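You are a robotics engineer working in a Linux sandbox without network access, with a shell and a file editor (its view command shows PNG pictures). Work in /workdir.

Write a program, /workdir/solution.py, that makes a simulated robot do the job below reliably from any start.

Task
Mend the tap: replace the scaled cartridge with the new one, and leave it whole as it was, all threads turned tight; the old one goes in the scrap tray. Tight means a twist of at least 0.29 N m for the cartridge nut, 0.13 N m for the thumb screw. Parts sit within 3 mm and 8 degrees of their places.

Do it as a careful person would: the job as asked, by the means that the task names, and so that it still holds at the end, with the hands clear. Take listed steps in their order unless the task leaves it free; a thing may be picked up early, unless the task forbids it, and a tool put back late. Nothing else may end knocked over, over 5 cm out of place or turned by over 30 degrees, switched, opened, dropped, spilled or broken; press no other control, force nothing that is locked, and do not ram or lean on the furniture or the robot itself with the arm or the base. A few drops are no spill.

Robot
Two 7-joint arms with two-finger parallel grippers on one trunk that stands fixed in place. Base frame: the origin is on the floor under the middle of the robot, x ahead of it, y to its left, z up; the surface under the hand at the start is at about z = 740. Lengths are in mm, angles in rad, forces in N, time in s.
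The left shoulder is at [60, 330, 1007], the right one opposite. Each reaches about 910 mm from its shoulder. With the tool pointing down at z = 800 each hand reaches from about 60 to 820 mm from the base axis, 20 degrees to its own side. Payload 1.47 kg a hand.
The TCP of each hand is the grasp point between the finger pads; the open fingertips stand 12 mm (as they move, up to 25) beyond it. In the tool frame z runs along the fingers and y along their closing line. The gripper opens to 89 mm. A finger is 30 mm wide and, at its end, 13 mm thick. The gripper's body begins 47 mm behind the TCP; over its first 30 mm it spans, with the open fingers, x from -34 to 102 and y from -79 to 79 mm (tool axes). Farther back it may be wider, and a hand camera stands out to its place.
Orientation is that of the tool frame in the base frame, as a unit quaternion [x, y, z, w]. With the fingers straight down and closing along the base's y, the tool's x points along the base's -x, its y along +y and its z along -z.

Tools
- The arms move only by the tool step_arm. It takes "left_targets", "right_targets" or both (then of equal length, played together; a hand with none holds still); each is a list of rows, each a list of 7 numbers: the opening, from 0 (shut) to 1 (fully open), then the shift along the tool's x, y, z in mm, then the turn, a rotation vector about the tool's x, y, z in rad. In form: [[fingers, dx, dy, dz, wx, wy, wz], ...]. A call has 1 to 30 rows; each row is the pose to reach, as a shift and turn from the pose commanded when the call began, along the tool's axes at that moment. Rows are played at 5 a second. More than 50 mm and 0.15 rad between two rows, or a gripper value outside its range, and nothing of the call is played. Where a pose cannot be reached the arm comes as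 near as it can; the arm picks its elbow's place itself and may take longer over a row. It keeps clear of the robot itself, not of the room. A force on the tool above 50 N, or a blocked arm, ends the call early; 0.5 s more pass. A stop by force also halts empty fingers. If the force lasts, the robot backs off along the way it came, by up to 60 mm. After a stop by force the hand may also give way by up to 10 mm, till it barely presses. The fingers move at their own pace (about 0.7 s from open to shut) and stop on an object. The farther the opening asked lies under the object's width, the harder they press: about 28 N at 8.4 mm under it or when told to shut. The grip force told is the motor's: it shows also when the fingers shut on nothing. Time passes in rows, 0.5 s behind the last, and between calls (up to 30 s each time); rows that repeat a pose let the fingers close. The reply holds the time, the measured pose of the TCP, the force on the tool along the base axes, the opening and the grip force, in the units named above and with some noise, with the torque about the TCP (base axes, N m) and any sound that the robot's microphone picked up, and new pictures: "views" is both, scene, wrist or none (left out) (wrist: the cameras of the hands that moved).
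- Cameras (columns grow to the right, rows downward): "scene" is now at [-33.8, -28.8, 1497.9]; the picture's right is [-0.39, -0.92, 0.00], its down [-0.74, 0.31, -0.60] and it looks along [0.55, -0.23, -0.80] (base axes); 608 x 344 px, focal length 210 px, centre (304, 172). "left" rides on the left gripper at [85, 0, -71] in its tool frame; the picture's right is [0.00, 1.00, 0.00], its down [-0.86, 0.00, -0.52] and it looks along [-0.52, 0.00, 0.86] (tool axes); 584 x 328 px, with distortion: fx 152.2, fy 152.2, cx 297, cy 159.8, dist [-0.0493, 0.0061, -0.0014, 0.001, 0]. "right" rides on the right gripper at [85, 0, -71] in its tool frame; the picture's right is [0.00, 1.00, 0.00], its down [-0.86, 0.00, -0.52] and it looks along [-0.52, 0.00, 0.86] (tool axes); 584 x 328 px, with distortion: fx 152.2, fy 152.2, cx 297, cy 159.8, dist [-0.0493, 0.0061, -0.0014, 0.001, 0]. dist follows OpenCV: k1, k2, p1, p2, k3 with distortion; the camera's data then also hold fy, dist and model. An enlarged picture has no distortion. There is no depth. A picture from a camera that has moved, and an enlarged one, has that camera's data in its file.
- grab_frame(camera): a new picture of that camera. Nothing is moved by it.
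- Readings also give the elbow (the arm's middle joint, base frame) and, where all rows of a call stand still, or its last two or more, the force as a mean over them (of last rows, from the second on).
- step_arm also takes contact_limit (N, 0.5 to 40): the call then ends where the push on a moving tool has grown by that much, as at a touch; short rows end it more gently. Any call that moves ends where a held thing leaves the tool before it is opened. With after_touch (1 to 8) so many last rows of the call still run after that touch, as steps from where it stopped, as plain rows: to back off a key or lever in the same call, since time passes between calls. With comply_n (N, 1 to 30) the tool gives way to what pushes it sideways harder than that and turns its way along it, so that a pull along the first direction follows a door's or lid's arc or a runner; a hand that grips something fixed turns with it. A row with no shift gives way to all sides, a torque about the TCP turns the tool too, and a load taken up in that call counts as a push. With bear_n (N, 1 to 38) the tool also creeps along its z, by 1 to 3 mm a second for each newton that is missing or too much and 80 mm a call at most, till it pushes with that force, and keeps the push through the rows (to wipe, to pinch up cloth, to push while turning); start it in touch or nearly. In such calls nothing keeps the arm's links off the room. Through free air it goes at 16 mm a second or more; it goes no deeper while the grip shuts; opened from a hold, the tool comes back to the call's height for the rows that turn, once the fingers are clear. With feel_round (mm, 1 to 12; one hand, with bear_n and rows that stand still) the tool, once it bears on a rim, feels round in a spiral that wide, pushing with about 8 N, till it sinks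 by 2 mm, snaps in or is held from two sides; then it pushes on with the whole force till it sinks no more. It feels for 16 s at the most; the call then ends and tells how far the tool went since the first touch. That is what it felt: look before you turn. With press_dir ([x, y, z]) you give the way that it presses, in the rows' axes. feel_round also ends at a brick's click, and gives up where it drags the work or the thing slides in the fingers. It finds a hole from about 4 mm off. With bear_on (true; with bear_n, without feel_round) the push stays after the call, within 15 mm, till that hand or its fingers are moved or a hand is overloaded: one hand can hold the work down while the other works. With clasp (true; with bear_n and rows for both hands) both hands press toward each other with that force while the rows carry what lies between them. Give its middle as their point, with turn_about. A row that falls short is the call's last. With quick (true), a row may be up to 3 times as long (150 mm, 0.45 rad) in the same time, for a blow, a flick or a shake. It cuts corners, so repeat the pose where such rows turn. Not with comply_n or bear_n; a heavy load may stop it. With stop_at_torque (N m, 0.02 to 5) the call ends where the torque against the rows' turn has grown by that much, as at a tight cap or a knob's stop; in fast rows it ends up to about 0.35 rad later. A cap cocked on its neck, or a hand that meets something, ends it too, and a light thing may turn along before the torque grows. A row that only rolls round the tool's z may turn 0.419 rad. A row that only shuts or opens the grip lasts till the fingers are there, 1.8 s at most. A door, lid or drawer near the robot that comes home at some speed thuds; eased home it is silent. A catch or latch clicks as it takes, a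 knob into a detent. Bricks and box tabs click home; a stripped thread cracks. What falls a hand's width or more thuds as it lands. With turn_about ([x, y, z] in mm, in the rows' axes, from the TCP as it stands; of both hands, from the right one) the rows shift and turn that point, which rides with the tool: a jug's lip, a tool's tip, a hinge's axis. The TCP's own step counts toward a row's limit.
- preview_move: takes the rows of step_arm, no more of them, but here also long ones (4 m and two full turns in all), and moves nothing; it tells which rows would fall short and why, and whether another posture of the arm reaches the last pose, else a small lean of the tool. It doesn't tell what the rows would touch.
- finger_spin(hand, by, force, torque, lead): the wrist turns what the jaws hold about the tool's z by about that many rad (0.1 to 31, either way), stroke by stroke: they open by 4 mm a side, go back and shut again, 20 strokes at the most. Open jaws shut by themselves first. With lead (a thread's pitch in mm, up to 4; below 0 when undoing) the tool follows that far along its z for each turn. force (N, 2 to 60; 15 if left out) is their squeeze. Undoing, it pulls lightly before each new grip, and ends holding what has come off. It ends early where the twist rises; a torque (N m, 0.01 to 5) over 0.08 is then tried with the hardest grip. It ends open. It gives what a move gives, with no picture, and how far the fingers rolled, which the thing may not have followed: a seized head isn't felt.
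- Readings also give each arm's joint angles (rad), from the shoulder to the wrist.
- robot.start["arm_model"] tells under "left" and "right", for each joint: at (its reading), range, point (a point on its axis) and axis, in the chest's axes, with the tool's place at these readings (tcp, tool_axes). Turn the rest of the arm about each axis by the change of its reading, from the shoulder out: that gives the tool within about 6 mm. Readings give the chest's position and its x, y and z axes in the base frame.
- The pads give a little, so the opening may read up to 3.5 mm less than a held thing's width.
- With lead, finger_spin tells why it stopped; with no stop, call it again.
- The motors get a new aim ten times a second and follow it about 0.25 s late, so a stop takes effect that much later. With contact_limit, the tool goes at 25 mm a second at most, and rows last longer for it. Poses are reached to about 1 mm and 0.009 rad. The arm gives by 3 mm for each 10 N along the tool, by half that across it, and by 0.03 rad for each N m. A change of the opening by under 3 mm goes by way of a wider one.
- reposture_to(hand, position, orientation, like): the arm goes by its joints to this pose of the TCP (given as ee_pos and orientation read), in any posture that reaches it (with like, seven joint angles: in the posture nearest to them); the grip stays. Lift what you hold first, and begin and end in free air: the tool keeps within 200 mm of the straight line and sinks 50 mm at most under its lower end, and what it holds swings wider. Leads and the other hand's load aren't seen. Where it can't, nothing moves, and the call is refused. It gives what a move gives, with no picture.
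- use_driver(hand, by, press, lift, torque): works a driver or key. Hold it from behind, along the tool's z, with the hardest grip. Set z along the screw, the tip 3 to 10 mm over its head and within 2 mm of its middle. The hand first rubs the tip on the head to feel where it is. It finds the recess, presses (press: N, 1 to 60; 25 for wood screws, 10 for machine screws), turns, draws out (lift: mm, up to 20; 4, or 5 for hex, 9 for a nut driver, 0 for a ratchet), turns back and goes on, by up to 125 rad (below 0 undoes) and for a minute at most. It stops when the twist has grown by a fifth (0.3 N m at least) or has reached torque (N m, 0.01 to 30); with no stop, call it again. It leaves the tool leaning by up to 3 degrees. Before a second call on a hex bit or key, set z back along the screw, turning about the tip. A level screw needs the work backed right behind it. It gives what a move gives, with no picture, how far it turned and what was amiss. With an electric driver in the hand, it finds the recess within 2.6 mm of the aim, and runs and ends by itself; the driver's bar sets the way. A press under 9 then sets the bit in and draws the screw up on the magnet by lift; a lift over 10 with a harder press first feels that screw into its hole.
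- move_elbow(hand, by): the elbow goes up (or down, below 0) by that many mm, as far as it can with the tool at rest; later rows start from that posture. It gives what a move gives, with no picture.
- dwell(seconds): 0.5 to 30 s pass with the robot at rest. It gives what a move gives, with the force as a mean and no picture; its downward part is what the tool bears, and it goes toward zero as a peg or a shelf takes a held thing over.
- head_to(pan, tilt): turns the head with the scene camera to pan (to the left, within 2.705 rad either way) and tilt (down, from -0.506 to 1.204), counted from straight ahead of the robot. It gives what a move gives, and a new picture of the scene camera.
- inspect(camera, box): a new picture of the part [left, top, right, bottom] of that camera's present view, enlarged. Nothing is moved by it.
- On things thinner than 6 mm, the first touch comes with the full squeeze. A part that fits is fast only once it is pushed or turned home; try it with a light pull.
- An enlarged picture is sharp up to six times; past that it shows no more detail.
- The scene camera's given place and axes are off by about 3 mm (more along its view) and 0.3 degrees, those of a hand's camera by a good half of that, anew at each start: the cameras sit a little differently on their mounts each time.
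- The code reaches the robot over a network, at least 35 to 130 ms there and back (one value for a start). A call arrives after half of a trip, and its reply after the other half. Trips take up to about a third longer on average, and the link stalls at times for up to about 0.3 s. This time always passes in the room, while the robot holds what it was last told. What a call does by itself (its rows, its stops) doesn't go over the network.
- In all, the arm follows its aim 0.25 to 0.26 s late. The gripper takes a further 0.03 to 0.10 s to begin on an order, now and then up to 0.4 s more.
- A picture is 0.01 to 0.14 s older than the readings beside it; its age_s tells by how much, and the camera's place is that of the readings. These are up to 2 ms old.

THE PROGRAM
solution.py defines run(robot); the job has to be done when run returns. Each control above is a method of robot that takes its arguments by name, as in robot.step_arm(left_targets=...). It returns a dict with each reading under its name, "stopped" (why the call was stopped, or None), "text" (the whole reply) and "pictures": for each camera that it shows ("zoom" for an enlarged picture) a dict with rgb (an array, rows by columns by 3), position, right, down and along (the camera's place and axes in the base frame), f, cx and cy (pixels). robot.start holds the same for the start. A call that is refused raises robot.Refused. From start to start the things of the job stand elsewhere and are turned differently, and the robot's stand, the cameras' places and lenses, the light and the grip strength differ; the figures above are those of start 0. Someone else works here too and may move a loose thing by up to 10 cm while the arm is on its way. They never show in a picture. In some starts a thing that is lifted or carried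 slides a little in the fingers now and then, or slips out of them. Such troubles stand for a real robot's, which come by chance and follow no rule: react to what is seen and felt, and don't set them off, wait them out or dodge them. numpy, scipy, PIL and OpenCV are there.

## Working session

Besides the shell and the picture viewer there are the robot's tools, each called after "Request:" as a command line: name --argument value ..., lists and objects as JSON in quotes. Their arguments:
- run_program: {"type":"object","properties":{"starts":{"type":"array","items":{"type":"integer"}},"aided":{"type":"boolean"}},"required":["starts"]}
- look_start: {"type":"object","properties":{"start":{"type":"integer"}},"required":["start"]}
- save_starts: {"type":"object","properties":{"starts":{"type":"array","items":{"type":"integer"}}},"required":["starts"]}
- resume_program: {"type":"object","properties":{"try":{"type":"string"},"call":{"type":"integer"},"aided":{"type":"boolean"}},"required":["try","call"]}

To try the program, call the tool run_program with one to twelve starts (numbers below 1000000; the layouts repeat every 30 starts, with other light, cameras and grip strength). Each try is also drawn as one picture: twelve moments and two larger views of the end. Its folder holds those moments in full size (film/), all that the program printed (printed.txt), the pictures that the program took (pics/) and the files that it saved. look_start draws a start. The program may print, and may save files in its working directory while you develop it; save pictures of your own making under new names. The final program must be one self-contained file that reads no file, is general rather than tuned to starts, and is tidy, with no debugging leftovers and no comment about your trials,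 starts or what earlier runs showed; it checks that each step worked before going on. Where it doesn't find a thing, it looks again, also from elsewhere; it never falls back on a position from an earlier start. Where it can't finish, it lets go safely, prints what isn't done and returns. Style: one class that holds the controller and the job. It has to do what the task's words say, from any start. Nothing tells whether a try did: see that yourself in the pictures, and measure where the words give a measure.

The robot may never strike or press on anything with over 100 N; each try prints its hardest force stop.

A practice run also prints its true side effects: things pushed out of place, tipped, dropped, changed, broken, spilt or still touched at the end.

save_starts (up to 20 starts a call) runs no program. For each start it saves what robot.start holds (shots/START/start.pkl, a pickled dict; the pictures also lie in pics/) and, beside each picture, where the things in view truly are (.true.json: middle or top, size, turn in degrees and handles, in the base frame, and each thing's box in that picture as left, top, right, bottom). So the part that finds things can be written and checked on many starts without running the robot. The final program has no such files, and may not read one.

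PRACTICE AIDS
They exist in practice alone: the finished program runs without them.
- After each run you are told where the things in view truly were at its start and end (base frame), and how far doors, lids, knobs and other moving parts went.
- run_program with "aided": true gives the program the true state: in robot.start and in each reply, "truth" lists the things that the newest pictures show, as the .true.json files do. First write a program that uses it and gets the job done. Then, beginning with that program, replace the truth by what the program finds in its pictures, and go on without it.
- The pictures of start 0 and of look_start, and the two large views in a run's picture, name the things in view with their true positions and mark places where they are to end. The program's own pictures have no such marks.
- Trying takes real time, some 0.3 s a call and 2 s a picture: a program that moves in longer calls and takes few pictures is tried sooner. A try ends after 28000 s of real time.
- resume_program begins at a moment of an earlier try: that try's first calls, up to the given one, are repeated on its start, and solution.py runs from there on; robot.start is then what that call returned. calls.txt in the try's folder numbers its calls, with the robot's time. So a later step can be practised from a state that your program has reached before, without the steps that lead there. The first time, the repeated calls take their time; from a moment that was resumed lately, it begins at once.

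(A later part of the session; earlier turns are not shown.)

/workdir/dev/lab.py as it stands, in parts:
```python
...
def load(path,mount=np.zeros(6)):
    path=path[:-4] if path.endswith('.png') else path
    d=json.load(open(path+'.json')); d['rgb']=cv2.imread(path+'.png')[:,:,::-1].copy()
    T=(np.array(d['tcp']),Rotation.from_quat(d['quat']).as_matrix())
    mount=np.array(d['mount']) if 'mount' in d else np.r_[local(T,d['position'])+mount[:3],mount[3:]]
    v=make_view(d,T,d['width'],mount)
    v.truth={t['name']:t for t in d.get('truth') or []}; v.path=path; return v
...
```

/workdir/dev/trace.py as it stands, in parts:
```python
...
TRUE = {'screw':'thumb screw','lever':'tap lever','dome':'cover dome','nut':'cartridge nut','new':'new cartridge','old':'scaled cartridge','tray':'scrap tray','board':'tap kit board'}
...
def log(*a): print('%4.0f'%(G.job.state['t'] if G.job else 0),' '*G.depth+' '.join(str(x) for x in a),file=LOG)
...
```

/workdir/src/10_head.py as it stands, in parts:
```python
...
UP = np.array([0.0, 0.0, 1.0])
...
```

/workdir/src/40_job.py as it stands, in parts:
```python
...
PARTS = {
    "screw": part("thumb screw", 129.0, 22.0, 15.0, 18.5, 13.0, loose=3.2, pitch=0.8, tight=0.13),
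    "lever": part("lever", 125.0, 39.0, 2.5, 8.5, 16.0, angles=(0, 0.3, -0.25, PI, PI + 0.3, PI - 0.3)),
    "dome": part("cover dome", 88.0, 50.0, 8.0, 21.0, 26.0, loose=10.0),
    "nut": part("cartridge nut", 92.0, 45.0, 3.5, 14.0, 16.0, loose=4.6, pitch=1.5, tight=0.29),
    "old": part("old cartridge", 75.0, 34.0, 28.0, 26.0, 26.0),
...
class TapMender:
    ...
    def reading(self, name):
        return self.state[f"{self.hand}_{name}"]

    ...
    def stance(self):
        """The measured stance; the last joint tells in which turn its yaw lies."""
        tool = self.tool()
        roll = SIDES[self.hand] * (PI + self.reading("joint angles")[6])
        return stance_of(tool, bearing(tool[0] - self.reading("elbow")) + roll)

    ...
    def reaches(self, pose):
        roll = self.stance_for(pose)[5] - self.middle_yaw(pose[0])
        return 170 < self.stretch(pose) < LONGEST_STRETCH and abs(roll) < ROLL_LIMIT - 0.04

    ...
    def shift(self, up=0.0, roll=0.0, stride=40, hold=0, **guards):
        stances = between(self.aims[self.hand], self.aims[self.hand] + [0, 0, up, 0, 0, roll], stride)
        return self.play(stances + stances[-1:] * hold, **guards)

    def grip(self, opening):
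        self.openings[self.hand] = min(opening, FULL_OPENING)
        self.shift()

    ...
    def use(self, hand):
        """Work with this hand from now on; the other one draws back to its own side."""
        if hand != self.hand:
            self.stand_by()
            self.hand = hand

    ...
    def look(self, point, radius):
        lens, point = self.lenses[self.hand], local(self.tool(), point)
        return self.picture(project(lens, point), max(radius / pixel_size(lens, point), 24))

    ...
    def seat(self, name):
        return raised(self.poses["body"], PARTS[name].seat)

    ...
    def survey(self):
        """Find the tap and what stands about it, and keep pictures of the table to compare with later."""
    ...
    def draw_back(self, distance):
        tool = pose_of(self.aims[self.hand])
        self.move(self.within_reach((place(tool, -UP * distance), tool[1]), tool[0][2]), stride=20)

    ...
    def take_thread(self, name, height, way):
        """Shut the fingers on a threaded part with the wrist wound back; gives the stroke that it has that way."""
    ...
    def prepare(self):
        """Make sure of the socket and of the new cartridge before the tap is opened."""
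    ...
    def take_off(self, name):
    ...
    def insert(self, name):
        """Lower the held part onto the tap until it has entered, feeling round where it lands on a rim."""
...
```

```bash
cd /workdir && cat dev/build.sh dev/trace.py dev/ed.py dev/lg.sh dev/off.py dev/tw.py; ls runs | tail -5; ls runs/019* 
```

```text
#!/bin/bash
# build.sh [final | experiment files...]
cd /workdir
if [ "$1" = final ]; then cat src/*.py > solution.py; else cat src/*.py dev/trace.py "$@" > solution.py; fi
python3 -c "import ast;ast.parse(open('solution.py').read())" && wc -l solution.py


# ======================= development tracing =======================
import json, time, traceback, functools
np.set_printoptions(precision=1, suppress=True, linewidth=200)
TRUE = {'screw':'thumb screw','lever':'tap lever','dome':'cover dome','nut':'cartridge nut','new':'new cartridge','old':'scaled cartridge','tray':'scrap tray','board':'tap kit board'}
LOG = open('log.txt','w',buffering=1); G = SimpleNamespace(job=None,depth=0,n=0,truth={},view=None,fresh={},hook=None,limit=2500)
def log(*a): print('%4.0f'%(G.job.state['t'] if G.job else 0),' '*G.depth+' '.join(str(x) for x in a),file=LOG)
def note(rep):
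    for t in rep.get('truth') or []: G.truth[t['name']]=t; G.fresh[t['name']]=G.n
def fmt(x):
    if isinstance(x,tuple) and len(x)==2 and isinstance(x[1],np.ndarray) and x[1].shape==(3,3):
        return '(%s ln%.2f x%.2f z%.2f)'%(np.asarray(x[0]),lean(x),bearing(x[1][:,0]),bearing(x[1][:,2]))
    if isinstance(x,(float,np.floating)): return '%.2f'%x
    if isinstance(x,(list,tuple)): return '['+' '.join(fmt(y) for y in x)+']'
    if isinstance(x,SimpleNamespace): return 'v%d'%getattr(x,'n',-1)
    return str(x)
def versus(name,pose):
    t=G.truth.get(TRUE.get(name))
    if not t or pose is None: return ''
    c=place(pose,{'lever':[34,0,8.5],'new':[1.5,0,33],'old':[1.5,0,33],'screw':[0,0,12.5],'dome':[0,0,18],'nut':[0,0,11],'tray':[0,0,15],'board':[0,0,14.5]}[name])
    return 'ERR%s tilt %d/%d dyaw %d age %d'%(c-t['centre'],np.degrees(lean(pose)),t['tilt'],np.degrees(wrap(bearing(pose[1][:,0])-np.radians(t['yaw']-90))),G.n-G.fresh[TRUE[name]])
_spot=spot
def spot(views,solid,poses,shifts,*a,**k):
    t0=time.process_time(); r=_spot(views,solid,poses,shifts,*a,**k); name=next((n for n,s in SHAPES.items() if s is solid),'stem')
    if G.depth>=0 and not getattr(G,'quiet',0): log('spot',name,fmt(views),len(poses),fmt(r),versus(name,r[0]) if name in TRUE else '','%.1fs'%(time.process_time()-t0))
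    FITS.write(json.dumps(dict(name=name,views=[getattr(v,'n',-1) for v in views],p=np.asarray(r[0][0]).tolist(),R=r[0][1].tolist(),score=r[1]))+'\n')
    return r
FITS=open('fits.jsonl','w',buffering=1)
_key=turn_to_key
def turn_to_key(*a):
    r=_key(*a); log('key',fmt(r),versus('new',r[0])); return r
def traced(name):
    f=getattr(TapMender,name)
    @functools.wraps(f)
    def g(self,*a,**k):
        log('>',name,self.hand[0],*[fmt(x) for x in a if name!='is_bare']); G.depth+=1
        if name=='calibrate': G.quiet=1
        try: r=f(self,*a,**k)
        except Exception as e:
            G.depth-=1; G.quiet=0; log('!',name,repr(e)[:200]); raise
        G.depth-=1; extra=''
        if name=='calibrate': G.quiet=0; extra=fmt(self.poses['body'])+str(self.mounts[self.hand]*[1,1,1,1e3,1e3,1e3])+versus('screw',self.poses['screw'])
        if name=='in_hand': extra=fmt(self.grasp)+versus(self.held,chain(self.tool(),self.grasp))
        if name in('locate','examine'): extra=versus(a[0],r)
        if r is not None or extra: log('<',name,fmt(r),extra)
        return r
    setattr(TapMender,name,g)
for _n in 'survey calibrate prepare take_off scrap_old put_on locate examine fallen_on_tap in_hand pick_up lift let_go set_down park lower_into find_socket park_screw unscrew pull_tight twist_now screw_home insert sits make_safe is_bare find_tray'.split():
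    if hasattr(TapMender,_n): traced(_n)
_call=TapMender.call
def call(self,control,**k):
    G.job=self
    if self.state['t']>G.limit: raise SystemError('too long')
    r=_call(self,control,**k); note(r); h=self.hand; rows=k.get(h+'_targets')
    ex={a:b for a,b in r.items() if a not in('stopped','text','t','pictures','truth') and not a.startswith(('left_','right_','chest','head')) and 'allow a turn' not in a}
    s=self.stance(); G.prev=getattr(G,'want',None)
    if control!='dwell': log('.',control if not rows else len(rows),h[0],s[:3],'t%.2f y%.2f j%.2f'%(np.hypot(*s[3:5]),s[5],self.reading('joint angles')[6]),'F',self.reading('ft_force'),'Mz',self.reading('moment')[2],'w',self.reading('width'),self.reading('grasp_force'),
        {a:b for a,b in k.items() if a not in (h+'_targets','views')} or '',(r['stopped'] or '')[:100],str(ex)[:300] if ex else '')
    if G.hook: G.hook(self)
    return r
TapMender.call=call
_picture=TapMender.picture
def picture(self,*a):
    robot=self.robot
    class Spy:
        def inspect(s,**k): r=robot.inspect(**k); G.n+=1; note(r); s.truth=r.get('truth'); return r
    self.robot=spy=Spy()
    try: v=_picture(self,*a)
    finally: self.robot=robot
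    v.n=G.n; d={x:(b.tolist() if hasattr(b,'tolist') else b) for x,b in v.picture.items() if x!='rgb'}
    d.update(hand=self.hand,truth=spy.truth,tcp=v.tool[0].tolist(),quat=self.reading('orientation'),width=v.opening,mount=self.mounts[self.hand].tolist(),
             poses={n:[np.asarray(p[0]).tolist(),p[1].tolist()] for n,p in self.poses.items()},held=self.held,grasp=self.held and [self.grasp[0].tolist(),self.grasp[1].tolist()])
    cv2.imwrite('v%03d.png'%G.n,v.picture['rgb'][:,:,::-1]); json.dump(d,open('v%03d.json'%G.n,'w')); return v
TapMender.picture=picture
def run(robot):
    note(robot.start); t0=time.process_time()
    try:
        job=TapMender(robot); G.job=job
        globals().get('experiment',TapMender.work)(job)
    except Exception: log(traceback.format_exc()); print(traceback.format_exc()[-400:])
    print('t %.0f cpu %.0f pics %d'%(job.state['t'],time.process_time()-t0,G.n))
def sub(path, a, b, n=1):
    path={'h':'src/10_head.py','s':'src/20_shapes.py','v':'src/30_vision.py','j':'src/40_job.py','t':'dev/trace.py'}.get(path,path)
    s=open('/workdir/'+path).read(); assert s.count(a)==n,(path,a,s.count(a))
    open('/workdir/'+path,'w').write(s.replace(a,b))
def cut(path,a,b,new=''):
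    path={'h':'src/10_head.py','s':'src/20_shapes.py','v':'src/30_vision.py','j':'src/40_job.py','t':'dev/trace.py'}.get(path,path)
    s=open('/workdir/'+path).read(); assert s.count(a)==1,(a,s.count(a)); i=s.index(a); j=s.index(b,i+1)
    open('/workdir/'+path,'w').write(s[:i]+new+s[j:])
#!/bin/bash
# lg.sh run from to [grep -v pattern]
awk -v a=$2 -v b=$3 '$1>=a && $1<=b' /workdir/runs/$1/log.txt | sed -e 's/the force on the tool changed by as much as was asked.*/TOUCH/' -e "s/{'contact_limit': \([0-9.]*\)}/cl\1/" -e 's/stopped in row \([0-9]*\) ([a-z]* hand):/r\1/' -e 's/ tilt / t/' -e 's/ age 0//' -e 's/  */ /g' -e 's/\[ /[/g' -e "s/left hand out of reach, approached as far as the arm can/OOR/" | grep -v "${4:-^$}" | cut -c1-${W:-190}
exec(open('/workdir/dev/lab.py').read())
exec(open('/workdir/src/40_job.py').read())
import pickle
def job_at(run,n):
    s=int(run.split('start')[1])%30
    R=SimpleNamespace(start=pickle.load(open(f'/workdir/shots/{s}/start.pkl','rb')))
    job=TapMender(R); d=json.load(open(f'/workdir/runs/{run}/v{n:03d}.json')); job.hand=d['hand']
    job.poses={k:(np.array(p),np.array(r)) for k,(p,r) in d['poses'].items()}; job.table=job.poses['body'][0][2]
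    job.held=d['held']; job.grasp=d['grasp'] and tuple(np.array(x) for x in d['grasp']); job.mounts[job.hand]=np.array(d['mount'])
    job.state[job.hand+'_ee_pos']=d['tcp']; job.state[job.hand+'_orientation']=d['quat']; job.state[job.hand+'_width']=d['width']
    job.aims[job.hand]=job.stance_for(job.tool())
    return job
def view(run,n): return load(f'/workdir/runs/{run}/v{n:03d}')
def fits(run): return [json.loads(l) for l in open(f'/workdir/runs/{run}/fits.jsonl')]
def P(f): return np.array(f['p']),np.array(f['R'])
import sys,re,glob
for f in sorted(glob.glob(f'/workdir/runs/{sys.argv[1]}_start*/log.txt')):
    on=False
    for l in open(f):
        if '> pull_tight' in l: on=True; name=l.split()[4]; out=[]; ys=None
        elif '< pull_tight' in l or '! pull_tight' in l: on=False; print(f.split('/')[-2],name,' '.join(out),l.split()[-1])
        elif on:
            m=re.search(r'\. 1 .*Mz (\S+) w \S+ (\S+)',l)
            if m and float(m[2])>10: out.append(m[1])
            if '< twist_now' in l: out.append('('+l.split()[-1]+')')
019_start17
019_start2
019_start20
019_start24
019_start4
runs/019_start0:
calls.txt
film
film.png
fits.jsonl
log.txt
pics
printed.txt
solution.py
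v001.json
v001.png
v002.json
v002.png
v003.json
v003.png
v004.json
v004.png
v005.json
v005.png
v006.json
v006.png
v007.json
v007.png
v008.json
v008.png
v009.json
v009.png
v010.json
v010.png
v011.json
v011.png
v012.json
v012.png
v013.json
v013.png
v014.json
v014.png
v015.json
v015.png
v016.json
v016.png
v017.json
v017.png
v018.json
v018.png
v019.json
v019.png
v020.json
v020.png
v021.json
v021.png
v022.json
v022.png
v023.json
v023.png
v024.json
v024.png
v025.json
v025.png
v026.json
v026.png
v027.json
v027.png
v028.json
v028.png
v029.json
v029.png
v030.json
v030.png
v031.json
v031.png
v032.json
v032.png
v033.json
v033.png
v034.json
v034.png
v035.json
v035.png
v036.json
v036.png
v037.json
v037.png
v038.json
v038.png
v039.json
v039.png
v040.json
v040.png
v041.json
v041.png
v042.json
v042.png
v043.json
v043.png
v044.json
v044.png
v045.json
v045.png
v046.json
v046.png
v047.json
v047.png
v048.json
v048.png
v049.json
v049.png
v050.json
v050.png
v051.json
v051.png
v052.json
v052.png
v053.json
v053.png
v054.json
v054.png
v055.json
v055.png
v056.json
v056.png
v057.json
v057.png

runs/019_start1:
calls.txt
film
film.png
fits.jsonl
log.txt
pics
printed.txt
solution.py
v001.json
v001.png
v002.json
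v002.png
v003.json
v003.png
v004.json
v004.png
v005.json
v005.png
v006.json
v006.png
v007.json
v007.png
v008.json
v008.png
v009.json
v009.png
v010.json
v010.png
v011.json
v011.png
v012.json
v012.png
v013.json
v013.png
v014.json
v014.png
v015.json
v015.png
v016.json
v016.png
v017.json
v017.png
v018.json
v018.png
v019.json
v019.png
v020.json
v020.png
v021.json
v021.png
v022.json
v022.png
v023.json
v023.png
v024.json
v024.png
v025.json
v025.png
v026.json
v026.png
v027.json
v027.png
v028.json
v028.png
v029.json
v029.png
v030.json
v030.png
v031.json
v031.png
v032.json
v032.png
v033.json
v033.png
v034.json
v034.png
v035.json
v035.png
v036.json
v036.png
v037.json
v037.png
v038.json
v038.png
v039.json
v039.png
v040.json
v040.png
v041.json
v041.png
v042.json
v042.png
v043.json
v043.png
v044.json
v044.png
v045.json
v045.png
v046.json
v046.png
v047.json
v047.png
v048.json
v048.png
v049.json
v049.png
v050.json
v050.png
v051.json
v051.png
v052.json
v052.png
v053.json
v053.png
v054.json
v054.png
v055.json
v055.png
v056.json
v056.png
v057.json
v057.png
v058.json
v058.png
v059.json
v059.png
v060.json
v060.png
v061.json
v061.png
v062.json
v062.png
v063.json
v063.png
v064.json
v064.png
v065.json
v065.png
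v066.json
v066.png
v067.json
v067.png
v068.json
v068.png
v069.json
v069.png
v070.json
v070.png
v071.json
v071.png
v072.json
v072.png
v073.json
v073.png
v074.json
v074.png
v075.json
v075.png
v076.json
v076.png
v077.json
v077.png
v078.json
v078.png
v079.json
v079.png
v080.json
v080.png
v081.json
v081.png
v082.json
v082.png
v083.json
v083.png
v084.json
v084.png
v085.json
v085.png
v086.json
v086.png
v087.json
v087.png
v088.json
v088.png
v089.json
v089.png
v090.json
v090.png
v091.json
v091.png
v092.json
v092.png
v093.json
v093.png
v094.json
v094.png
v095.json
v095.png
v096.json
v096.png
v097.json
v097.png
v098.json
v098.png
v099.json
v099.png
v100.json
v100.png
v101.json
v101.png
v102.json
v102.png
v103.json
v103.png
v104.json
v104.png
v105.json
v105.png
v106.json
v106.png
v107.json
v107.png
v108.json
v108.png
v109.json
v109.png
v110.json
v110.png
v111.json
v111.png
v112.json
v112.png
v113.json
v113.png
v114.json
v114.png
v115.json
v115.png
v116.json
v116.png
v117.json
v117.png
v118.json
v118.png
v119.json
v119.png
v120.json
v120.png
v121.json
v121.png
v122.json
v122.png
v123.json
v123.png
v124.json
v124.png
v125.json
v125.png
v126.json
v126.png
v127.json
v127.png
v128.json
v128.png
v129.json
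v129.png
v130.json
v130.png
v131.json
v131.png
v132.json
v132.png
v133.json
v133.png
v134.json
v134.png
v135.json
v135.png
v136.json
v136.png
v137.json
v137.png
v138.json
v138.png
v139.json
v139.png
v140.json
v140.png
v141.json
v141.png
v142.json
v142.png
v143.json
v143.png
v144.json
v144.png
v145.json
v145.png
v146.json
v146.png
v147.json
v147.png
v148.json
v148.png
v149.json
v149.png
v150.json
v150.png
v151.json
v151.png
v152.json
v152.png
v153.json
v153.png
v154.json
v154.png
v155.json
v155.png
v156.json
v156.png
v157.json
v157.png
v158.json
v158.png
v159.json
v159.png
v160.json
v160.png
v161.json
v161.png
v162.json
v162.png
v163.json
v163.png
v164.json
v164.png
v165.json
v165.png
v166.json
v166.png
v167.json
v167.png
v168.json
v168.png
v169.json
v169.png
v170.json
v170.png
v171.json
v171.png
v172.json
v172.png
v173.json
v173.png
v174.json
v174.png
v175.json
v175.png

runs/019_start15:
calls.txt
film
film.png
fits.jsonl
log.txt
pics
printed.txt
solution.py
v001.json
v001.png
v002.json
v002.png
v003.json
v003.png
v004.json
v004.png
v005.json
v005.png
v006.json
v006.png
v007.json
v007.png
v008.json
v008.png
v009.json
v009.png
v010.json
v010.png
v011.json
v011.png
v012.json
v012.png
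v013.json
v013.png
v014.json
v014.png
v015.json
v015.png
v016.json
v016.png
v017.json
v017.png
v018.json
v018.png
v019.json
v019.png
v020.json
v020.png
v021.json
v021.png
v022.json
v022.png
v023.json
v023.png
v024.json
v024.png
v025.json
v025.png
v026.json
v026.png
v027.json
v027.png
v028.json
v028.png
v029.json
v029.png
v030.json
v030.png
v031.json
v031.png
v032.json
v032.png
v033.json
v033.png
v034.json
v034.png
v035.json
v035.png
v036.json
v036.png
v037.json
v037.png
v038.json
v038.png
v039.json
v039.png
v040.json
v040.png
v041.json
v041.png
v042.json
v042.png
v043.json
v043.png
v044.json
v044.png
v045.json
v045.png
v046.json
v046.png
v047.json
v047.png
v048.json
v048.png
v049.json
v049.png
v050.json
v050.png
v051.json
v051.png
v052.json
v052.png
v053.json
v053.png
v054.json
v054.png
v055.json
v055.png
v056.json
v056.png
v057.json
v057.png
v058.json
v058.png
v059.json
v059.png

runs/019_start17:
calls.txt
film
film.png
fits.jsonl
log.txt
pics
printed.txt
solution.py
v001.json
v001.png
v002.json
v002.png
v003.json
v003.png
v004.json
v004.png
v005.json
v005.png
v006.json
v006.png
v007.json
v007.png
v008.json
v008.png
v009.json
v009.png
v010.json
v010.png
v011.json
v011.png
v012.json
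v012.png
v013.json
v013.png
v014.json
v014.png
v015.json
v015.png
v016.json
v016.png
v017.json
v017.png
v018.json
v018.png
v019.json
v019.png
v020.json
v020.png
v021.json
v021.png
v022.json
v022.png
v023.json
v023.png
v024.json
v024.png
v025.json
v025.png
v026.json
v026.png
v027.json
v027.png
v028.json
v028.png
v029.json
v029.png
v030.json
v030.png
v031.json
v031.png
v032.json
v032.png
v033.json
v033.png
v034.json
v034.png
v035.json
v035.png
v036.json
v036.png
v037.json
v037.png
v038.json
v038.png
v039.json
v039.png
v040.json
v040.png
v041.json
v041.png
v042.json
v042.png
v043.json
v043.png
v044.json
v044.png
v045.json
v045.png
v046.json
v046.png
v047.json
v047.png
v048.json
v048.png
v049.json
v049.png
v050.json
v050.png
v051.json
v051.png
v052.json
v052.png
v053.json
v053.png
v054.json
v054.png
v055.json
v055.png
v056.json
v056.png
v057.json
v057.png
v058.json
v058.png
v059.json
v059.png
v060.json
v060.png
v061.json
v061.png
v062.json
v062.png
v063.json
v063.png
v064.json
v064.png
v065.json
v065.png
v066.json
v066.png
v067.json
v067.png
v068.json
v068.png
v069.json
v069.png
v070.json
v070.png
v071.json
v071.png
v072.json
v072.png
v073.json
v073.png
v074.json
v074.png
v075.json
v075.png
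v076.json
v076.png
v077.json
v077.png
v078.json
v078.png
v079.json
v079.png
v080.json
v080.png
v081.json
v081.png
v082.json
v082.png
v083.json
v083.png
v084.json
v084.png
v085.json
v085.png
v086.json
v086.png
v087.json
v087.png
v088.json
v088.png
v089.json
v089.png
v090.json
v090.png
v091.json
v091.png
v092.json
v092.png
v093.json
v093.png
v094.json
v094.png
v095.json
v095.png
v096.json
v096.png
v097.json
v097.png
v098.json
v098.png
v099.json
v099.png
v100.json
v100.png
v101.json
v101.png
v102.json
v102.png
v103.json
v103.png
v104.json
v104.png
v105.json
v105.png
v106.json
v106.png
v107.json
v107.png
v108.json
v108.png
v109.json
v109.png
v110.json
v110.png
v111.json
v111.png
v112.json
v112.png
v113.json
v113.png
v114.json
v114.png
v115.json
v115.png
v116.json
v116.png
v117.json
v117.png
v118.json
v118.png
v119.json
v119.png
v120.json
v120.png
v121.json
v121.png
v122.json
v122.png
v123.json
v123.png
v124.json
v124.png
v125.json
v125.png
v126.json
v126.png
v127.json
v127.png
v128.json
v128.png
v129.json
v129.png
v130.json
v130.png
v131.json
v131.png
v132.json
v132.png
v133.json
v133.png
v134.json
v134.png
v135.json
v135.png
v136.json
v136.png
v137.json
v137.png
v138.json
v138.png
v139.json
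v139.png
v140.json
v140.png
v141.json
v141.png
v142.json
v142.png
v143.json
v143.png
v144.json
v144.png
v145.json
v145.png
v146.json
v146.png
v147.json
v147.png
v148.json
v148.png
v149.json
v149.png
v150.json
v150.png
v151.json
v151.png
v152.json
v152.png
v153.json
v153.png
v154.json
v154.png
v155.json
v155.png
v156.json
v156.png
v157.json
v157.png
v158.json
v158.png
v159.json
v159.png
v160.json
v160.png
v161.json
v161.png
v162.json
v162.png
v163.json
v163.png
v164.json
v164.png
v165.json
v165.png
v166.json
v166.png
v167.json
v167.png
v168.json
v168.png
v169.json
v169.png
v170.json
v170.png
v171.json
v171.png
v172.json
v172.png
v173.json
v173.png
v174.json
v174.png
v175.json
v175.png
v176.json
v176.png
v177.json
v177.png
v178.json
v178.png
v179.json
v179.png
v180.json
v180.png
v181.json
v181.png
v182.json
v182.png
v183.json
v183.png
v184.json
v184.png
v185.json
v185.png
v186.json
v186.png
v187.json
v187.png
v188.json
v188.png
v189.json
v189.png
v190.json
v190.png
v191.json
v191.png
v192.json
v192.png
v193.json
v193.png
v194.json
v194.png
v195.json
v195.png
v196.json
v196.png
v197.json
v197.png
v198.json
v198.png
v199.json
v199.png
v200.json
v200.png
v201.json
v201.png
v202.json
v202.png
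v203.json
v203.png
v204.json
v204.png

runs/019_start2:
calls.txt
film
film.png
fits.jsonl
log.txt
pics
printed.txt
solution.py
v001.json
v001.png
v002.json
v002.png
v003.json
v003.png
v004.json
v004.png
v005.json
v005.png
v006.json
v006.png
v007.json
v007.png
v008.json
v008.png
v009.json
v009.png
v010.json
v010.png
v011.json
v011.png
v012.json
v012.png
v013.json
v013.png
v014.json
v014.png
v015.json
v015.png
v016.json
v016.png
v017.json
v017.png
v018.json
v018.png
v019.json
v019.png
v020.json
v020.png
v021.json
v021.png
v022.json
v022.png
v023.json
v023.png
v024.json
v024.png
v025.json
v025.png
v026.json
v026.png
v027.json
v027.png
v028.json
v028.png
v029.json
v029.png
v030.json
v030.png
v031.json
v031.png
v032.json
v032.png
v033.json
v033.png
v034.json
v034.png
v035.json
v035.png
v036.json
v036.png
v037.json
v037.png
v038.json
v038.png
v039.json
v039.png
v040.json
v040.png
v041.json
v041.png
v042.json
v042.png
v043.json
v043.png
v044.json
v044.png
v045.json
v045.png
v046.json
v046.png
v047.json
v047.png
v048.json
v048.png
v049.json
v049.png
v050.json
v050.png
v051.json
v051.png
v052.json
v052.png
v053.json
v053.png
v054.json
v054.png
v055.json
v055.png
v056.json
v056.png
v057.json
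v057.png
v058.json
v058.png
v059.json
v059.png
v060.json
v060.png
v061.json
v061.png
v062.json
v062.png
v063.json
v063.png
v064.json
v064.png
v065.json
v065.png
v066.json
v066.png
v067.json
v067.png
v068.json
v068.png
v069.json
v069.png
v070.json
v070.png
v071.json
v071.png
v072.json
v072.png
v073.json
v073.png
v074.json
v074.png
v075.json
v075.png
v076.json
v076.png
v077.json
v077.png
v078.json
v078.png
v079.json
v079.png
v080.json
v080.png
v081.json
v081.png
v082.json
v082.png
v083.json
v083.png
v084.json
v084.png
v085.json
v085.png
v086.json
v086.png
v087.json
v087.png
v088.json
v088.png
v089.json
v089.png
v090.json
v090.png
v091.json
v091.png
v092.json
v092.png
v093.json
v093.png
v094.json
v094.png
v095.json
v095.png
v096.json
v096.png
v097.json
v097.png
v098.json
v098.png
v099.json
v099.png
v100.json
v100.png
v101.json
v101.png
v102.json
v102.png
v103.json
v103.png
v104.json
v104.png
v105.json
v105.png
v106.json
v106.png
v107.json
v107.png
v108.json
v108.png
v109.json
v109.png
v110.json
v110.png
v111.json
v111.png
v112.json
v112.png
v113.json
v113.png
v114.json
v114.png
v115.json
v115.png
v116.json
v116.png
v117.json
v117.png
v118.json
v118.png
v119.json
v119.png
v120.json
v120.png
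v121.json
v121.png
v122.json
v122.png
v123.json
v123.png
v124.json
v124.png
v125.json
v125.png

runs/019_start20:
calls.txt
film
film.png
fits.jsonl
log.txt
pics
printed.txt
solution.py
v001.json
v001.png
v002.json
v002.png
v003.json
v003.png
v004.json
v004.png
v005.json
v005.png
v006.json
v006.png
v007.json
v007.png
v008.json
v008.png
v009.json
v009.png
v010.json
v010.png
v011.json
v011.png
v012.json
v012.png
v013.json
v013.png
v014.json
v014.png
v015.json
v015.png
v016.json
v016.png
v017.json
v017.png
v018.json
v018.png
v019.json
v019.png
v020.json
v020.png
v021.json
v021.png
v022.json
v022.png
v023.json
v023.png
v024.json
v024.png
v025.json
v025.png
v026.json
v026.png
v027.json
v027.png
v028.json
v028.png
v029.json
v029.png
v030.json
v030.png
v031.json
v031.png
v032.json
v032.png
v033.json
v033.png
v034.json
v034.png
v035.json
v035.png
v036.json
v036.png
v037.json
v037.png
v038.json
v038.png
v039.json
v039.png
v040.json
v040.png
v041.json
v041.png
v042.json
v042.png
v043.json
v043.png
v044.json
v044.png
v045.json
v045.png
v046.json
v046.png
v047.json
v047.png
v048.json
v048.png
v049.json
v049.png
v050.json
v050.png
v051.json
v051.png
v052.json
v052.png
v053.json
v053.png
v054.json
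v054.png
v055.json
v055.png
v056.json
v056.png
v057.json
v057.png
v058.json
v058.png
v059.json
v059.png
v060.json
v060.png
v061.json
v061.png
v062.json
v062.png
v063.json
v063.png
v064.json
v064.png
v065.json
v065.png
v066.json
v066.png
v067.json
v067.png
v068.json
v068.png
v069.json
v069.png
v070.json
v070.png
v071.json
v071.png
v072.json
v072.png
v073.json
v073.png
v074.json
v074.png
v075.json
v075.png
v076.json
v076.png
v077.json
v077.png
v078.json
v078.png
v079.json
v079.png
v080.json
v080.png
v081.json
v081.png
v082.json
v082.png
v083.json
v083.png
v084.json
v084.png
v085.json
v085.png
v086.json
v086.png
v087.json
v087.png
v088.json
v088.png
v089.json
v089.png
v090.json
v090.png
v091.json
v091.png
v092.json
v092.png
v093.json
v093.png
v094.json
v094.png
v095.json
v095.png
v096.json
v096.png
v097.json
v097.png
v098.json
v098.png
v099.json
v099.png
v100.json
v100.png
v101.json
v101.png
v102.json
v102.png
v103.json
v103.png
v104.json
v104.png
v105.json
v105.png
v106.json
v106.png
v107.json
v107.png
v108.json
v108.png
v109.json
v109.png
v110.json
v110.png
v111.json
v111.png
v112.json
v112.png
v113.json
v113.png
v114.json
v114.png
v115.json
v115.png
v116.json
v116.png
v117.json
v117.png
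v118.json
v118.png
v119.json
v119.png
v120.json
v120.png
v121.json
v121.png
v122.json
v122.png
v123.json
v123.png
v124.json
v124.png
v125.json
v125.png
v126.json
v126.png
v127.json
v127.png
v128.json
v128.png
v129.json
v129.png
v130.json
v130.png
v131.json
v131.png
v132.json
v132.png
v133.json
v133.png
v134.json
v134.png
v135.json
v135.png
v136.json
v136.png
v137.json
v137.png
v138.json
v138.png
v139.json
v139.png
v140.json
v140.png
v141.json
v141.png
v142.json
v142.png
v143.json
v143.png
v144.json
v144.png
v145.json
v145.png
v146.json
v146.png
v147.json
v147.png
v148.json
v148.png
v149.json
v149.png
v150.json
v150.png
v151.json
v151.png
v152.json
v152.png
v153.json
v153.png
v154.json
v154.png
v155.json
v155.png
v156.json
v156.png
v157.json
v157.png
v158.json
v158.png
v159.json
v159.png
v160.json
v160.png
v161.json
v161.png
v162.json
v162.png
v163.json
v163.png
v164.json
v164.png
v165.json
v165.png
v166.json
v166.png
v167.json
v167.png
v168.json
v168.png
v169.json
v169.png
v170.json
v170.png
v171.json
v171.png
v172.json
v172.png
v173.json
v173.png
v174.json
v174.png
v175.json
v175.png
v176.json
v176.png
v177.json
v177.png
v178.json
v178.png
v179.json
v179.png
v180.json
v180.png
v181.json
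v181.png
v182.json
v182.png
v183.json
v183.png
v184.json
v184.png
v185.json
v185.png
v186.json
v186.png
v187.json
v187.png
v188.json
v188.png
v189.json
v189.png
v190.json
v190.png
v191.json
v191.png
v192.json
v192.png
v193.json
v193.png
v194.json
v194.png
v195.json
v195.png
v196.json
v196.png
v197.json
v197.png
v198.json
v198.png
v199.json
v199.png
v200.json
v200.png
v201.json
v201.png
v202.json
v202.png
v203.json
v203.png
v204.json
v204.png
v205.json
v205.png
v206.json
v206.png
v207.json
v207.png
v208.json
v208.png
v209.json
v209.png
v210.json
v210.png
v211.json
v211.png
v212.json
v212.png
v213.json
v213.png
v214.json
v214.png
v215.json
v215.png
v216.json
v216.png
v217.json
v217.png
v218.json
v218.png
v219.json
v219.png
v220.json
v220.png
v221.json
v221.png
v222.json
v222.png
v223.json
v223.png
v224.json
v224.png
v225.json
v225.png
v226.json
v226.png
v227.json
v227.png
v228.json
v228.png
v229.json
v229.png
v230.json
v230.png
v231.json
v231.png
v232.json
v232.png
v233.json
v233.png
v234.json
v234.png
v235.json
v235.png
v236.json
v236.png
v237.json
v237.png
v238.json
v238.png
v239.json
v239.png
v240.json
v240.png
v241.json
v241.png
v242.json
v242.png
v243.json
v243.png
v244.json
v244.png
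v245.json
v245.png
v246.json
v246.png
v247.json
v247.png
v248.json
v248.png

runs/019_start24:
calls.txt
film
film.png
fits.jsonl
log.txt
pics
printed.txt
solution.py
v001.json
v001.png
v002.json
v002.png
v003.json
v003.png
v004.json
v004.png
v005.json
v005.png
v006.json
v006.png
v007.json
v007.png
v008.json
v008.png
v009.json
v009.png
v010.json
v010.png
v011.json
v011.png
v012.json
v012.png
v013.json
v013.png
v014.json
v014.png
v015.json
v015.png
v016.json
v016.png
v017.json
v017.png
v018.json
v018.png
v019.json
v019.png
v020.json
v020.png
v021.json
v021.png
v022.json
v022.png
v023.json
v023.png
v024.json
v024.png
v025.json
v025.png
v026.json
v026.png
v027.json
v027.png
v028.json
v028.png
v029.json
v029.png
v030.json
v030.png
v031.json
v031.png
v032.json
v032.png
v033.json
v033.png
v034.json
v034.png
v035.json
v035.png
v036.json
v036.png
v037.json
v037.png
v038.json
v038.png
v039.json
v039.png
v040.json
v040.png
v041.json
v041.png
v042.json
v042.png
v043.json
v043.png
v044.json
v044.png
v045.json
v045.png
v046.json
v046.png
v047.json
v047.png
v048.json
v048.png
v049.json
v049.png
v050.json
v050.png
v051.json
v051.png
v052.json
v052.png
v053.json
v053.png
v054.json
v054.png
v055.json
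v055.png
v056.json
v056.png
v057.json
v057.png
v058.json
v058.png
v059.json
v059.png
v060.json
v060.png
v061.json
v061.png
v062.json
v062.png
v063.json
v063.png
v064.json
v064.png
v065.json
v065.png
v066.json
v066.png
v067.json
v067.png
v068.json
v068.png
v069.json
v069.png
v070.json
v070.png
v071.json
v071.png
v072.json
v072.png
v073.json
v073.png
v074.json
v074.png
v075.json
v075.png

runs/019_start4:
calls.txt
film
film.png
fits.jsonl
log.txt
pics
printed.txt
solution.py
v001.json
v001.png
v002.json
v002.png
v003.json
v003.png
v004.json
v004.png
v005.json
v005.png
v006.json
v006.png
v007.json
v007.png
v008.json
v008.png
v009.json
v009.png
v010.json
v010.png
v011.json
v011.png
v012.json
v012.png
v013.json
v013.png
v014.json
v014.png
v015.json
v015.png
v016.json
v016.png
v017.json
v017.png
v018.json
v018.png
v019.json
v019.png
v020.json
v020.png
v021.json
v021.png
v022.json
v022.png
v023.json
v023.png
v024.json
v024.png
v025.json
v025.png
v026.json
v026.png
v027.json
v027.png
v028.json
v028.png
v029.json
v029.png
v030.json
v030.png
v031.json
v031.png
v032.json
v032.png
v033.json
v033.png
v034.json
v034.png
v035.json
v035.png
v036.json
v036.png
v037.json
v037.png
v038.json
v038.png
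v039.json
v039.png
v040.json
v040.png
v041.json
v041.png
v042.json
v042.png
v043.json
v043.png
v044.json
v044.png
v045.json
v045.png
v046.json
v046.png
v047.json
v047.png
v048.json
v048.png
v049.json
v049.png
v050.json
v050.png
v051.json
v051.png
v052.json
v052.png
v053.json
v053.png
v054.json
v054.png
v055.json
v055.png
v056.json
v056.png
v057.json
v057.png
v058.json
v058.png
v059.json
v059.png
v060.json
v060.png
v061.json
v061.png
v062.json
v062.png
v063.json
v063.png
v064.json
v064.png
v065.json
v065.png
v066.json
v066.png
v067.json
v067.png
v068.json
v068.png
v069.json
v069.png
v070.json
v070.png
v071.json
v071.png
v072.json
v072.png
v073.json
v073.png
v074.json
v074.png
v075.json
v075.png
v076.json
v076.png
v077.json
v077.png
v078.json
v078.png
v079.json
v079.png
v080.json
v080.png
v081.json
v081.png
v082.json
v082.png
v083.json
v083.png
v084.json
v084.png
v085.json
v085.png
v086.json
v086.png
v087.json
v087.png
v088.json
v088.png
v089.json
v089.png
v090.json
v090.png
v091.json
v091.png
v092.json
v092.png
v093.json
v093.png
v094.json
v094.png
v095.json
v095.png
v096.json
v096.png
v097.json
v097.png
v098.json
v098.png
v099.json
v099.png
v100.json
v100.png
```

View /workdir/runs/019_start24/film.png

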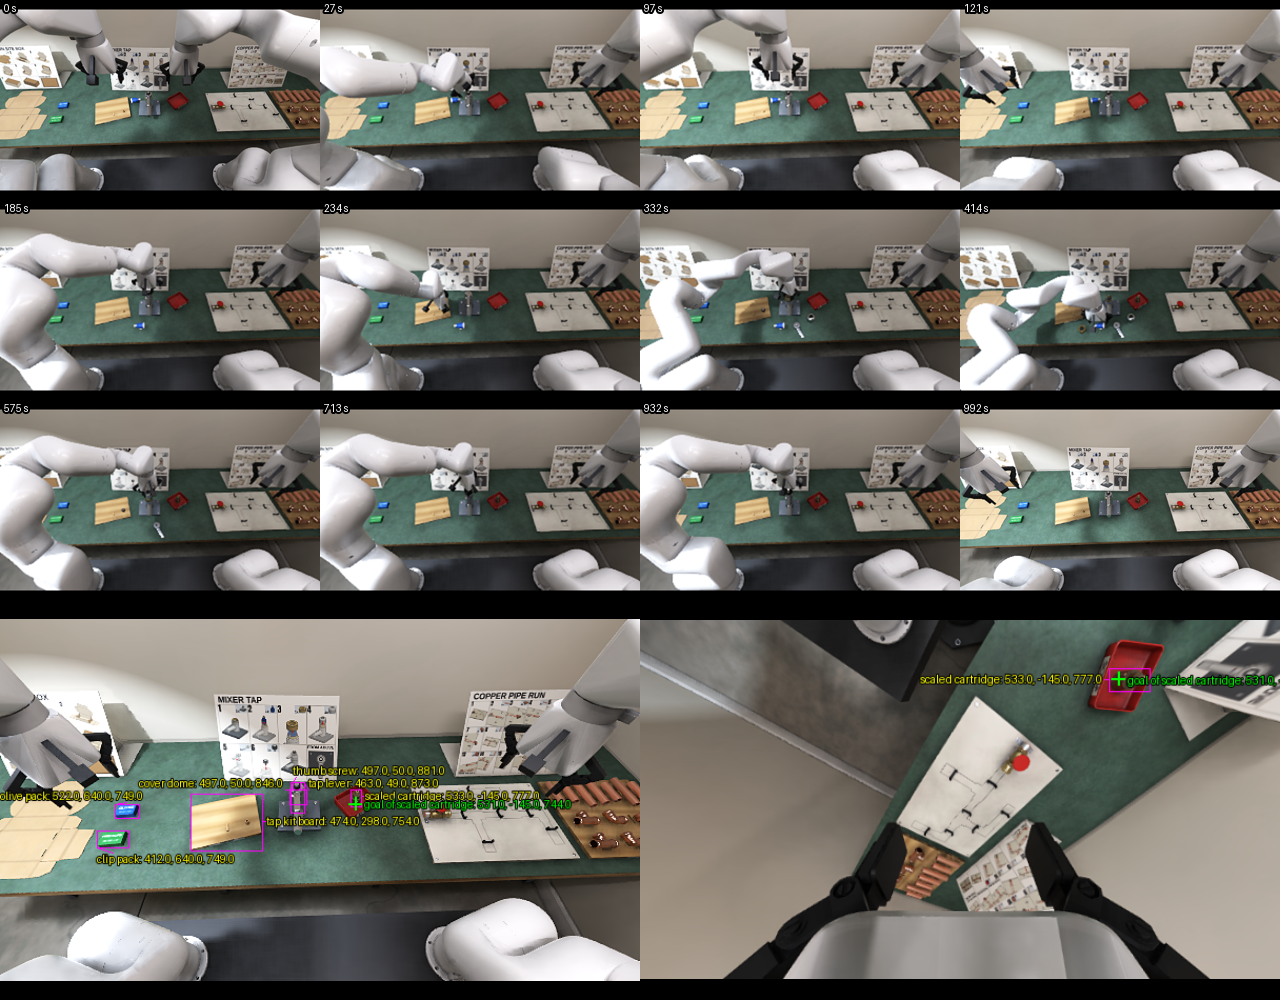

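```bash
cd /workdir && python3 dev/tw.py 019; python3 - <<'E'
import pickle,numpy as np
np.set_printoptions(precision=3,suppress=True,linewidth=200)
s=pickle.load(open('shots/0/start.pkl','rb'))
for h in ('left','right'):
    m=s['arm_model'][h]
    for k,v in m.items(): print(h,k,np.round(np.array(v,float),3).tolist())
E
cat dev/lab.py; cat dev/mont.py; df -h /workdir | tail -1
```

```text
019_start0 nut -0.06 (0.02) 0.15 0.17 0.2 0.39 0.4 0.41 0.26 0.19 0.14 0.55 0.49 0.77 (0.30) True
019_start0 screw -0.01 (0.04) 0.06 0.21 0.25 0.18 0.25 0.27 0.2 0.2 0.25 0.32 (0.08) False
019_start0 screw 0.08 (-0.03) 0.26 0.3 0.44 (0.08) True
019_start1 nut -0.22 (0.12) 0.41 0.37 0.26 0.22 0.43 0.46 0.55 0.46 0.36 0.37 0.34 0.17 0.22 0.46 0.59 0.4 0.43 0.4 (0.13) False
019_start1 nut 0.11 (0.05) 0.33 0.47 0.5 0.45 (0.12) False
019_start1 nut 0.17 (-0.07) 0.33 0.51 0.53 (0.12) True
019_start15 nut -0.13 (0.06) 0.59 0.53 0.48 (0.27) True
019_start15 screw -0.01 (0.04) 0.25 0.22 0.28 (0.14) True
019_start24 nut 0.03 (-0.01) 0.08 0.28 0.17 0.33 0.5 0.6 (0.36) True
019_start24 screw 0.03 (0.03) 0.19 0.19 0.22 0.21 0.33 (0.09) False
019_start24 screw 0.03 (-0.01) 0.25 0.26 0.17 (0.03) False
019_start24 screw -0.05 (0.02) 0.06 0.26 0.08 0.29 0.3 0.21 (0.02) False
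019_start24 screw 0.02 (0.00) 0.27 0.18 0.19 (-0.02) False
019_start24 screw 0.05 (-0.02) 0.19 0.23 0.14 0.22 (0.01) False
019_start24 screw 0.05 (-0.00) 0.2 0.13 0.08 0.24 0.2 0.34 (0.07) False
019_start24 screw -0.02 (-0.02) 0.22 0.18 0.18 0.22 0.33 (0.02) False
019_start24 screw -0.03 (0.06) 0.07 0.28 0.16 0.23 0.27 0.29 0.35 (0.12) False
019_start24 screw -0.1 (0.06) 0.34 0.34 0.33 (0.12) True
019_start4 nut -0.12 (0.18) 0.52 0.33 0.38 0.32 0.28 0.28 0.69 0.56 0.5 0.44 0.02 0.14 0.41 0.4 0.43 0.54 0.45 0.4 (0.11) False
019_start4 nut 0.18 (-0.05) 0.23 0.17 0.52 0.65 (0.32) True
019_start4 screw -0.01 (0.01) 0.15 0.17 0.16 0.25 0.34 (0.06) False
019_start4 screw 0.1 (0.01) 0.16 0.29 0.22 (0.05) False
019_start4 screw 0.03 (-0.02) 0.02 0.21 0.22 0.27 (0.02) False
019_start4 screw -0.05 (-0.01) 0.24 0.19 0.21 (-0.01) False
019_start4 screw -0.07 (-0.05) 0.12 0.21 0.27 (0.01) False
019_start4 screw 0.04 (-0.00) 0.19 0.21 0.26 (0.06) False
019_start4 screw 0.02 (-0.02) 0.2 0.13 0.17 0.24 0.22 (0.07) False
019_start4 screw -0.04 (0.00) 0.24 0.27 0.17 (0.03) False
019_start4 screw -0.01 (-0.01) 0.27 0.2 0.34 (0.10) True
left at [0.733, -0.253, 0.088, 1.726, 0.022, 1.667, -2.32]
left range [[-3.054, 3.054], [-2.025, 2.059], [-3.054, 3.054], [-0.052, 3.159], [-3.054, 3.054], [-1.658, 3.107], [-3.054, 3.054]]
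left point [[60.0, 330.0, 0.0], [60.0, 330.0, 0.0], [5.5, 379.1, 283.7], [40.0, 341.8, 296.8], [265.9, 96.6, 406.9], [265.9, 96.6, 406.9], [317.7, 40.9, 309.9]]
left axis [[0.0, 0.0, -1.0], [0.669, 0.743, 0.0], [0.186, -0.168, -0.968], [0.73, 0.683, 0.022], [-0.678, 0.728, -0.096], [0.732, 0.681, 0.0], [-0.0, -0.0, 1.0]]
left slides [0.0, 0.0, 0.0, 0.0, 0.0, 0.0, 0.0]
left tcp [317.7, 40.9, 160.1]
left tool_axes [[-1.0, -0.0, -0.0], [-0.0, 1.0, 0.0], [0.0, 0.0, -1.0]]
right at [1.322, -0.821, -0.657, 2.017, -0.477, 1.802, -2.421]
right range [[-3.054, 3.054], [-2.025, 2.059], [-3.054, 3.054], [-0.052, 3.159], [-3.054, 3.054], [-1.658, 3.107], [-3.054, 3.054]]
right point [[60.0, -330.0, 0.0], [60.0, -330.0, 0.0], [7.2, -537.8, 199.6], [45.2, -518.3, 230.1], [307.3, -335.4, 375.5], [307.3, -335.4, 375.5], [364.4, -285.2, 278.5]]
right axis [[0.0, 0.0, 1.0], [-0.969, 0.246, 0.0], [-0.18, -0.709, 0.681], [-0.665, 0.598, 0.447], [0.731, 0.642, 0.229], [-0.66, 0.751, 0.0], [0.0, -0.0, -1.0]]
right slides [0.0, 0.0, 0.0, 0.0, 0.0, 0.0, 0.0]
right tcp [364.4, -285.2, 128.7]
right tool_axes [[-1.0, -0.0, 0.0], [-0.0, 1.0, -0.0], [0.0, -0.0, -1.0]]
import json,glob,os,sys
for f in sorted(glob.glob('/workdir/src/[1-3]*.py')): exec(open(f).read())
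def load(path,mount=np.zeros(6)):
    path=path[:-4] if path.endswith('.png') else path
    d=json.load(open(path+'.json')); d['rgb']=cv2.imread(path+'.png')[:,:,::-1].copy()
    T=(np.array(d['tcp']),Rotation.from_quat(d['quat']).as_matrix())
    mount=np.array(d['mount']) if 'mount' in d else np.r_[local(T,d['position'])+mount[:3],mount[3:]]
    v=make_view(d,T,d['width'],mount)
    v.truth={t['name']:t for t in d.get('truth') or []}; v.path=path; return v
def draw(v,things,sc=2,crop=None,rot=True):
    im=cv2.resize(v.picture['rgb'][:,:,::-1],None,fx=sc,fy=sc,interpolation=cv2.INTER_CUBIC); allp=[]
    for i,(s,p) in enumerate(things):
        pts,n=contour(v,s,p,things[:i]+things[i+1:]); px=(project(v,place(p,pts))+0.5)*sc-0.5; allp+=list(px)
        for q in px: cv2.circle(im,(int(q[0]*16),int(q[1]*16)),10,(255,0,255),-1,cv2.LINE_AA,4)
    if crop and allp:
        c=np.mean(allp,0).astype(int); x0=int(np.clip(c[0]-crop[0]//2,0,max(0,im.shape[1]-crop[0]))); y0=int(np.clip(c[1]-crop[1]//2,0,max(0,im.shape[0]-crop[1]))); im=im[y0:y0+crop[1],x0:x0+crop[0]]
    return im[::-1,::-1].copy() if rot else im
def sheet(ims,cols,out='/workdir/pics/a.png',labels=None):
    H=max(i.shape[0] for i in ims);W=max(i.shape[1] for i in ims); rows=-(-len(ims)//cols); M=np.zeros((H*rows,W*cols,3),np.uint8)
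    for k,i in enumerate(ims):
        i=i.copy()
        if labels: cv2.putText(i,str(labels[k]),(3,14),0,0.45,(0,255,255),1)
        M[k//cols*H:k//cols*H+i.shape[0],k%cols*W:k%cols*W+i.shape[1]]=i
    cv2.imwrite(out,M)
np.set_printoptions(precision=2,suppress=True,linewidth=170)
import sys,cv2,numpy as np,os,glob
# usage: mont.py out cols scale files...  (prefix r: rotates by 180)
out,cols,sc=sys.argv[1],int(sys.argv[2]),float(sys.argv[3]); ims=[]
for a in sys.argv[4:]:
  rot=a.startswith('r:'); a=a[2:] if rot else a
  for f in sorted(glob.glob(a)):
    im=cv2.imread(f)
    if rot: im=im[::-1,::-1]
    im=cv2.resize(im,None,fx=sc,fy=sc,interpolation=cv2.INTER_CUBIC if sc>=1 else cv2.INTER_AREA)
    cv2.putText(im,os.path.basename(f)[:-4],(3,14),0,0.45,(0,255,255),1); ims.append(im)
H=max(i.shape[0] for i in ims);W=max(i.shape[1] for i in ims)
rows=-(-len(ims)//cols); M=np.zeros((H*rows,W*cols,3),np.uint8)
for k,i in enumerate(ims): M[k//cols*H:k//cols*H+i.shape[0],k%cols*W:k%cols*W+i.shape[1]]=i
cv2.imwrite(out,M)
/dev/vda        252G  2.3G   79G   3% /
```

```bash
cd /workdir && cat > dev/e8.py <<'E'


def experiment(job):
    job.survey(); job.use("left")
    def true(name):
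        job.look(job.seat(name)[0] + UP * 15, 40); t = G.truth[TRUE[name]]
        return t['yaw'], t['centre'][2]
    def steps(name, n, d, title):
        out = []
        for _ in range(n):
            job.shift(roll=d); m = job.reading('moment')[2]; y, z = true(name)
            out.append('%.2f/%.0f/%.0f' % (m, np.degrees(job.stance()[5]) % 360, y))
        log('CURVE', name, title, 'grip %.0f' % job.reading('grasp_force'), 'z', z, ' '.join(out))
    def probe(name):
        log('CURVE', name, 'initial', true(name))
        job.take_thread(name, 0, 1); log('CURVE gripped', job.reading('moment')[2], true(name))
        steps(name, 22, 0.05, 'undo')
        steps(name, 40, -0.05, 'tighten')
        job.grip(PARTS[name].width + 10); log('CURVE opened', job.reading('moment')[2], true(name))
        job.grip(0); log('CURVE gripped', job.reading('moment')[2], true(name))
        steps(name, 26, 0.05, 'undo')
        job.grip(PARTS[name].width + 14); job.draw_back(25)
    job.prepare()
    probe("screw")
    for name in ("screw", "lever", "dome"): job.take_off(name)
    probe("nut")
E
python3 - <<'E'
import sys; sys.path.insert(0,'dev'); from ed import *
sub('t',"'t%.2f y%.2f j%.2f'%(np.hypot(*s[3:5]),s[5],self.reading('joint angles')[6])","'t%.2f y%.2f'%(np.hypot(*s[3:5]),s[5]),np.array(self.reading('joint angles'))")
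sub('j',"return 170 < self.stretch","return 130 < self.stretch")
E
dev/build.sh dev/e8.py
```

```text
1573 solution.py
```

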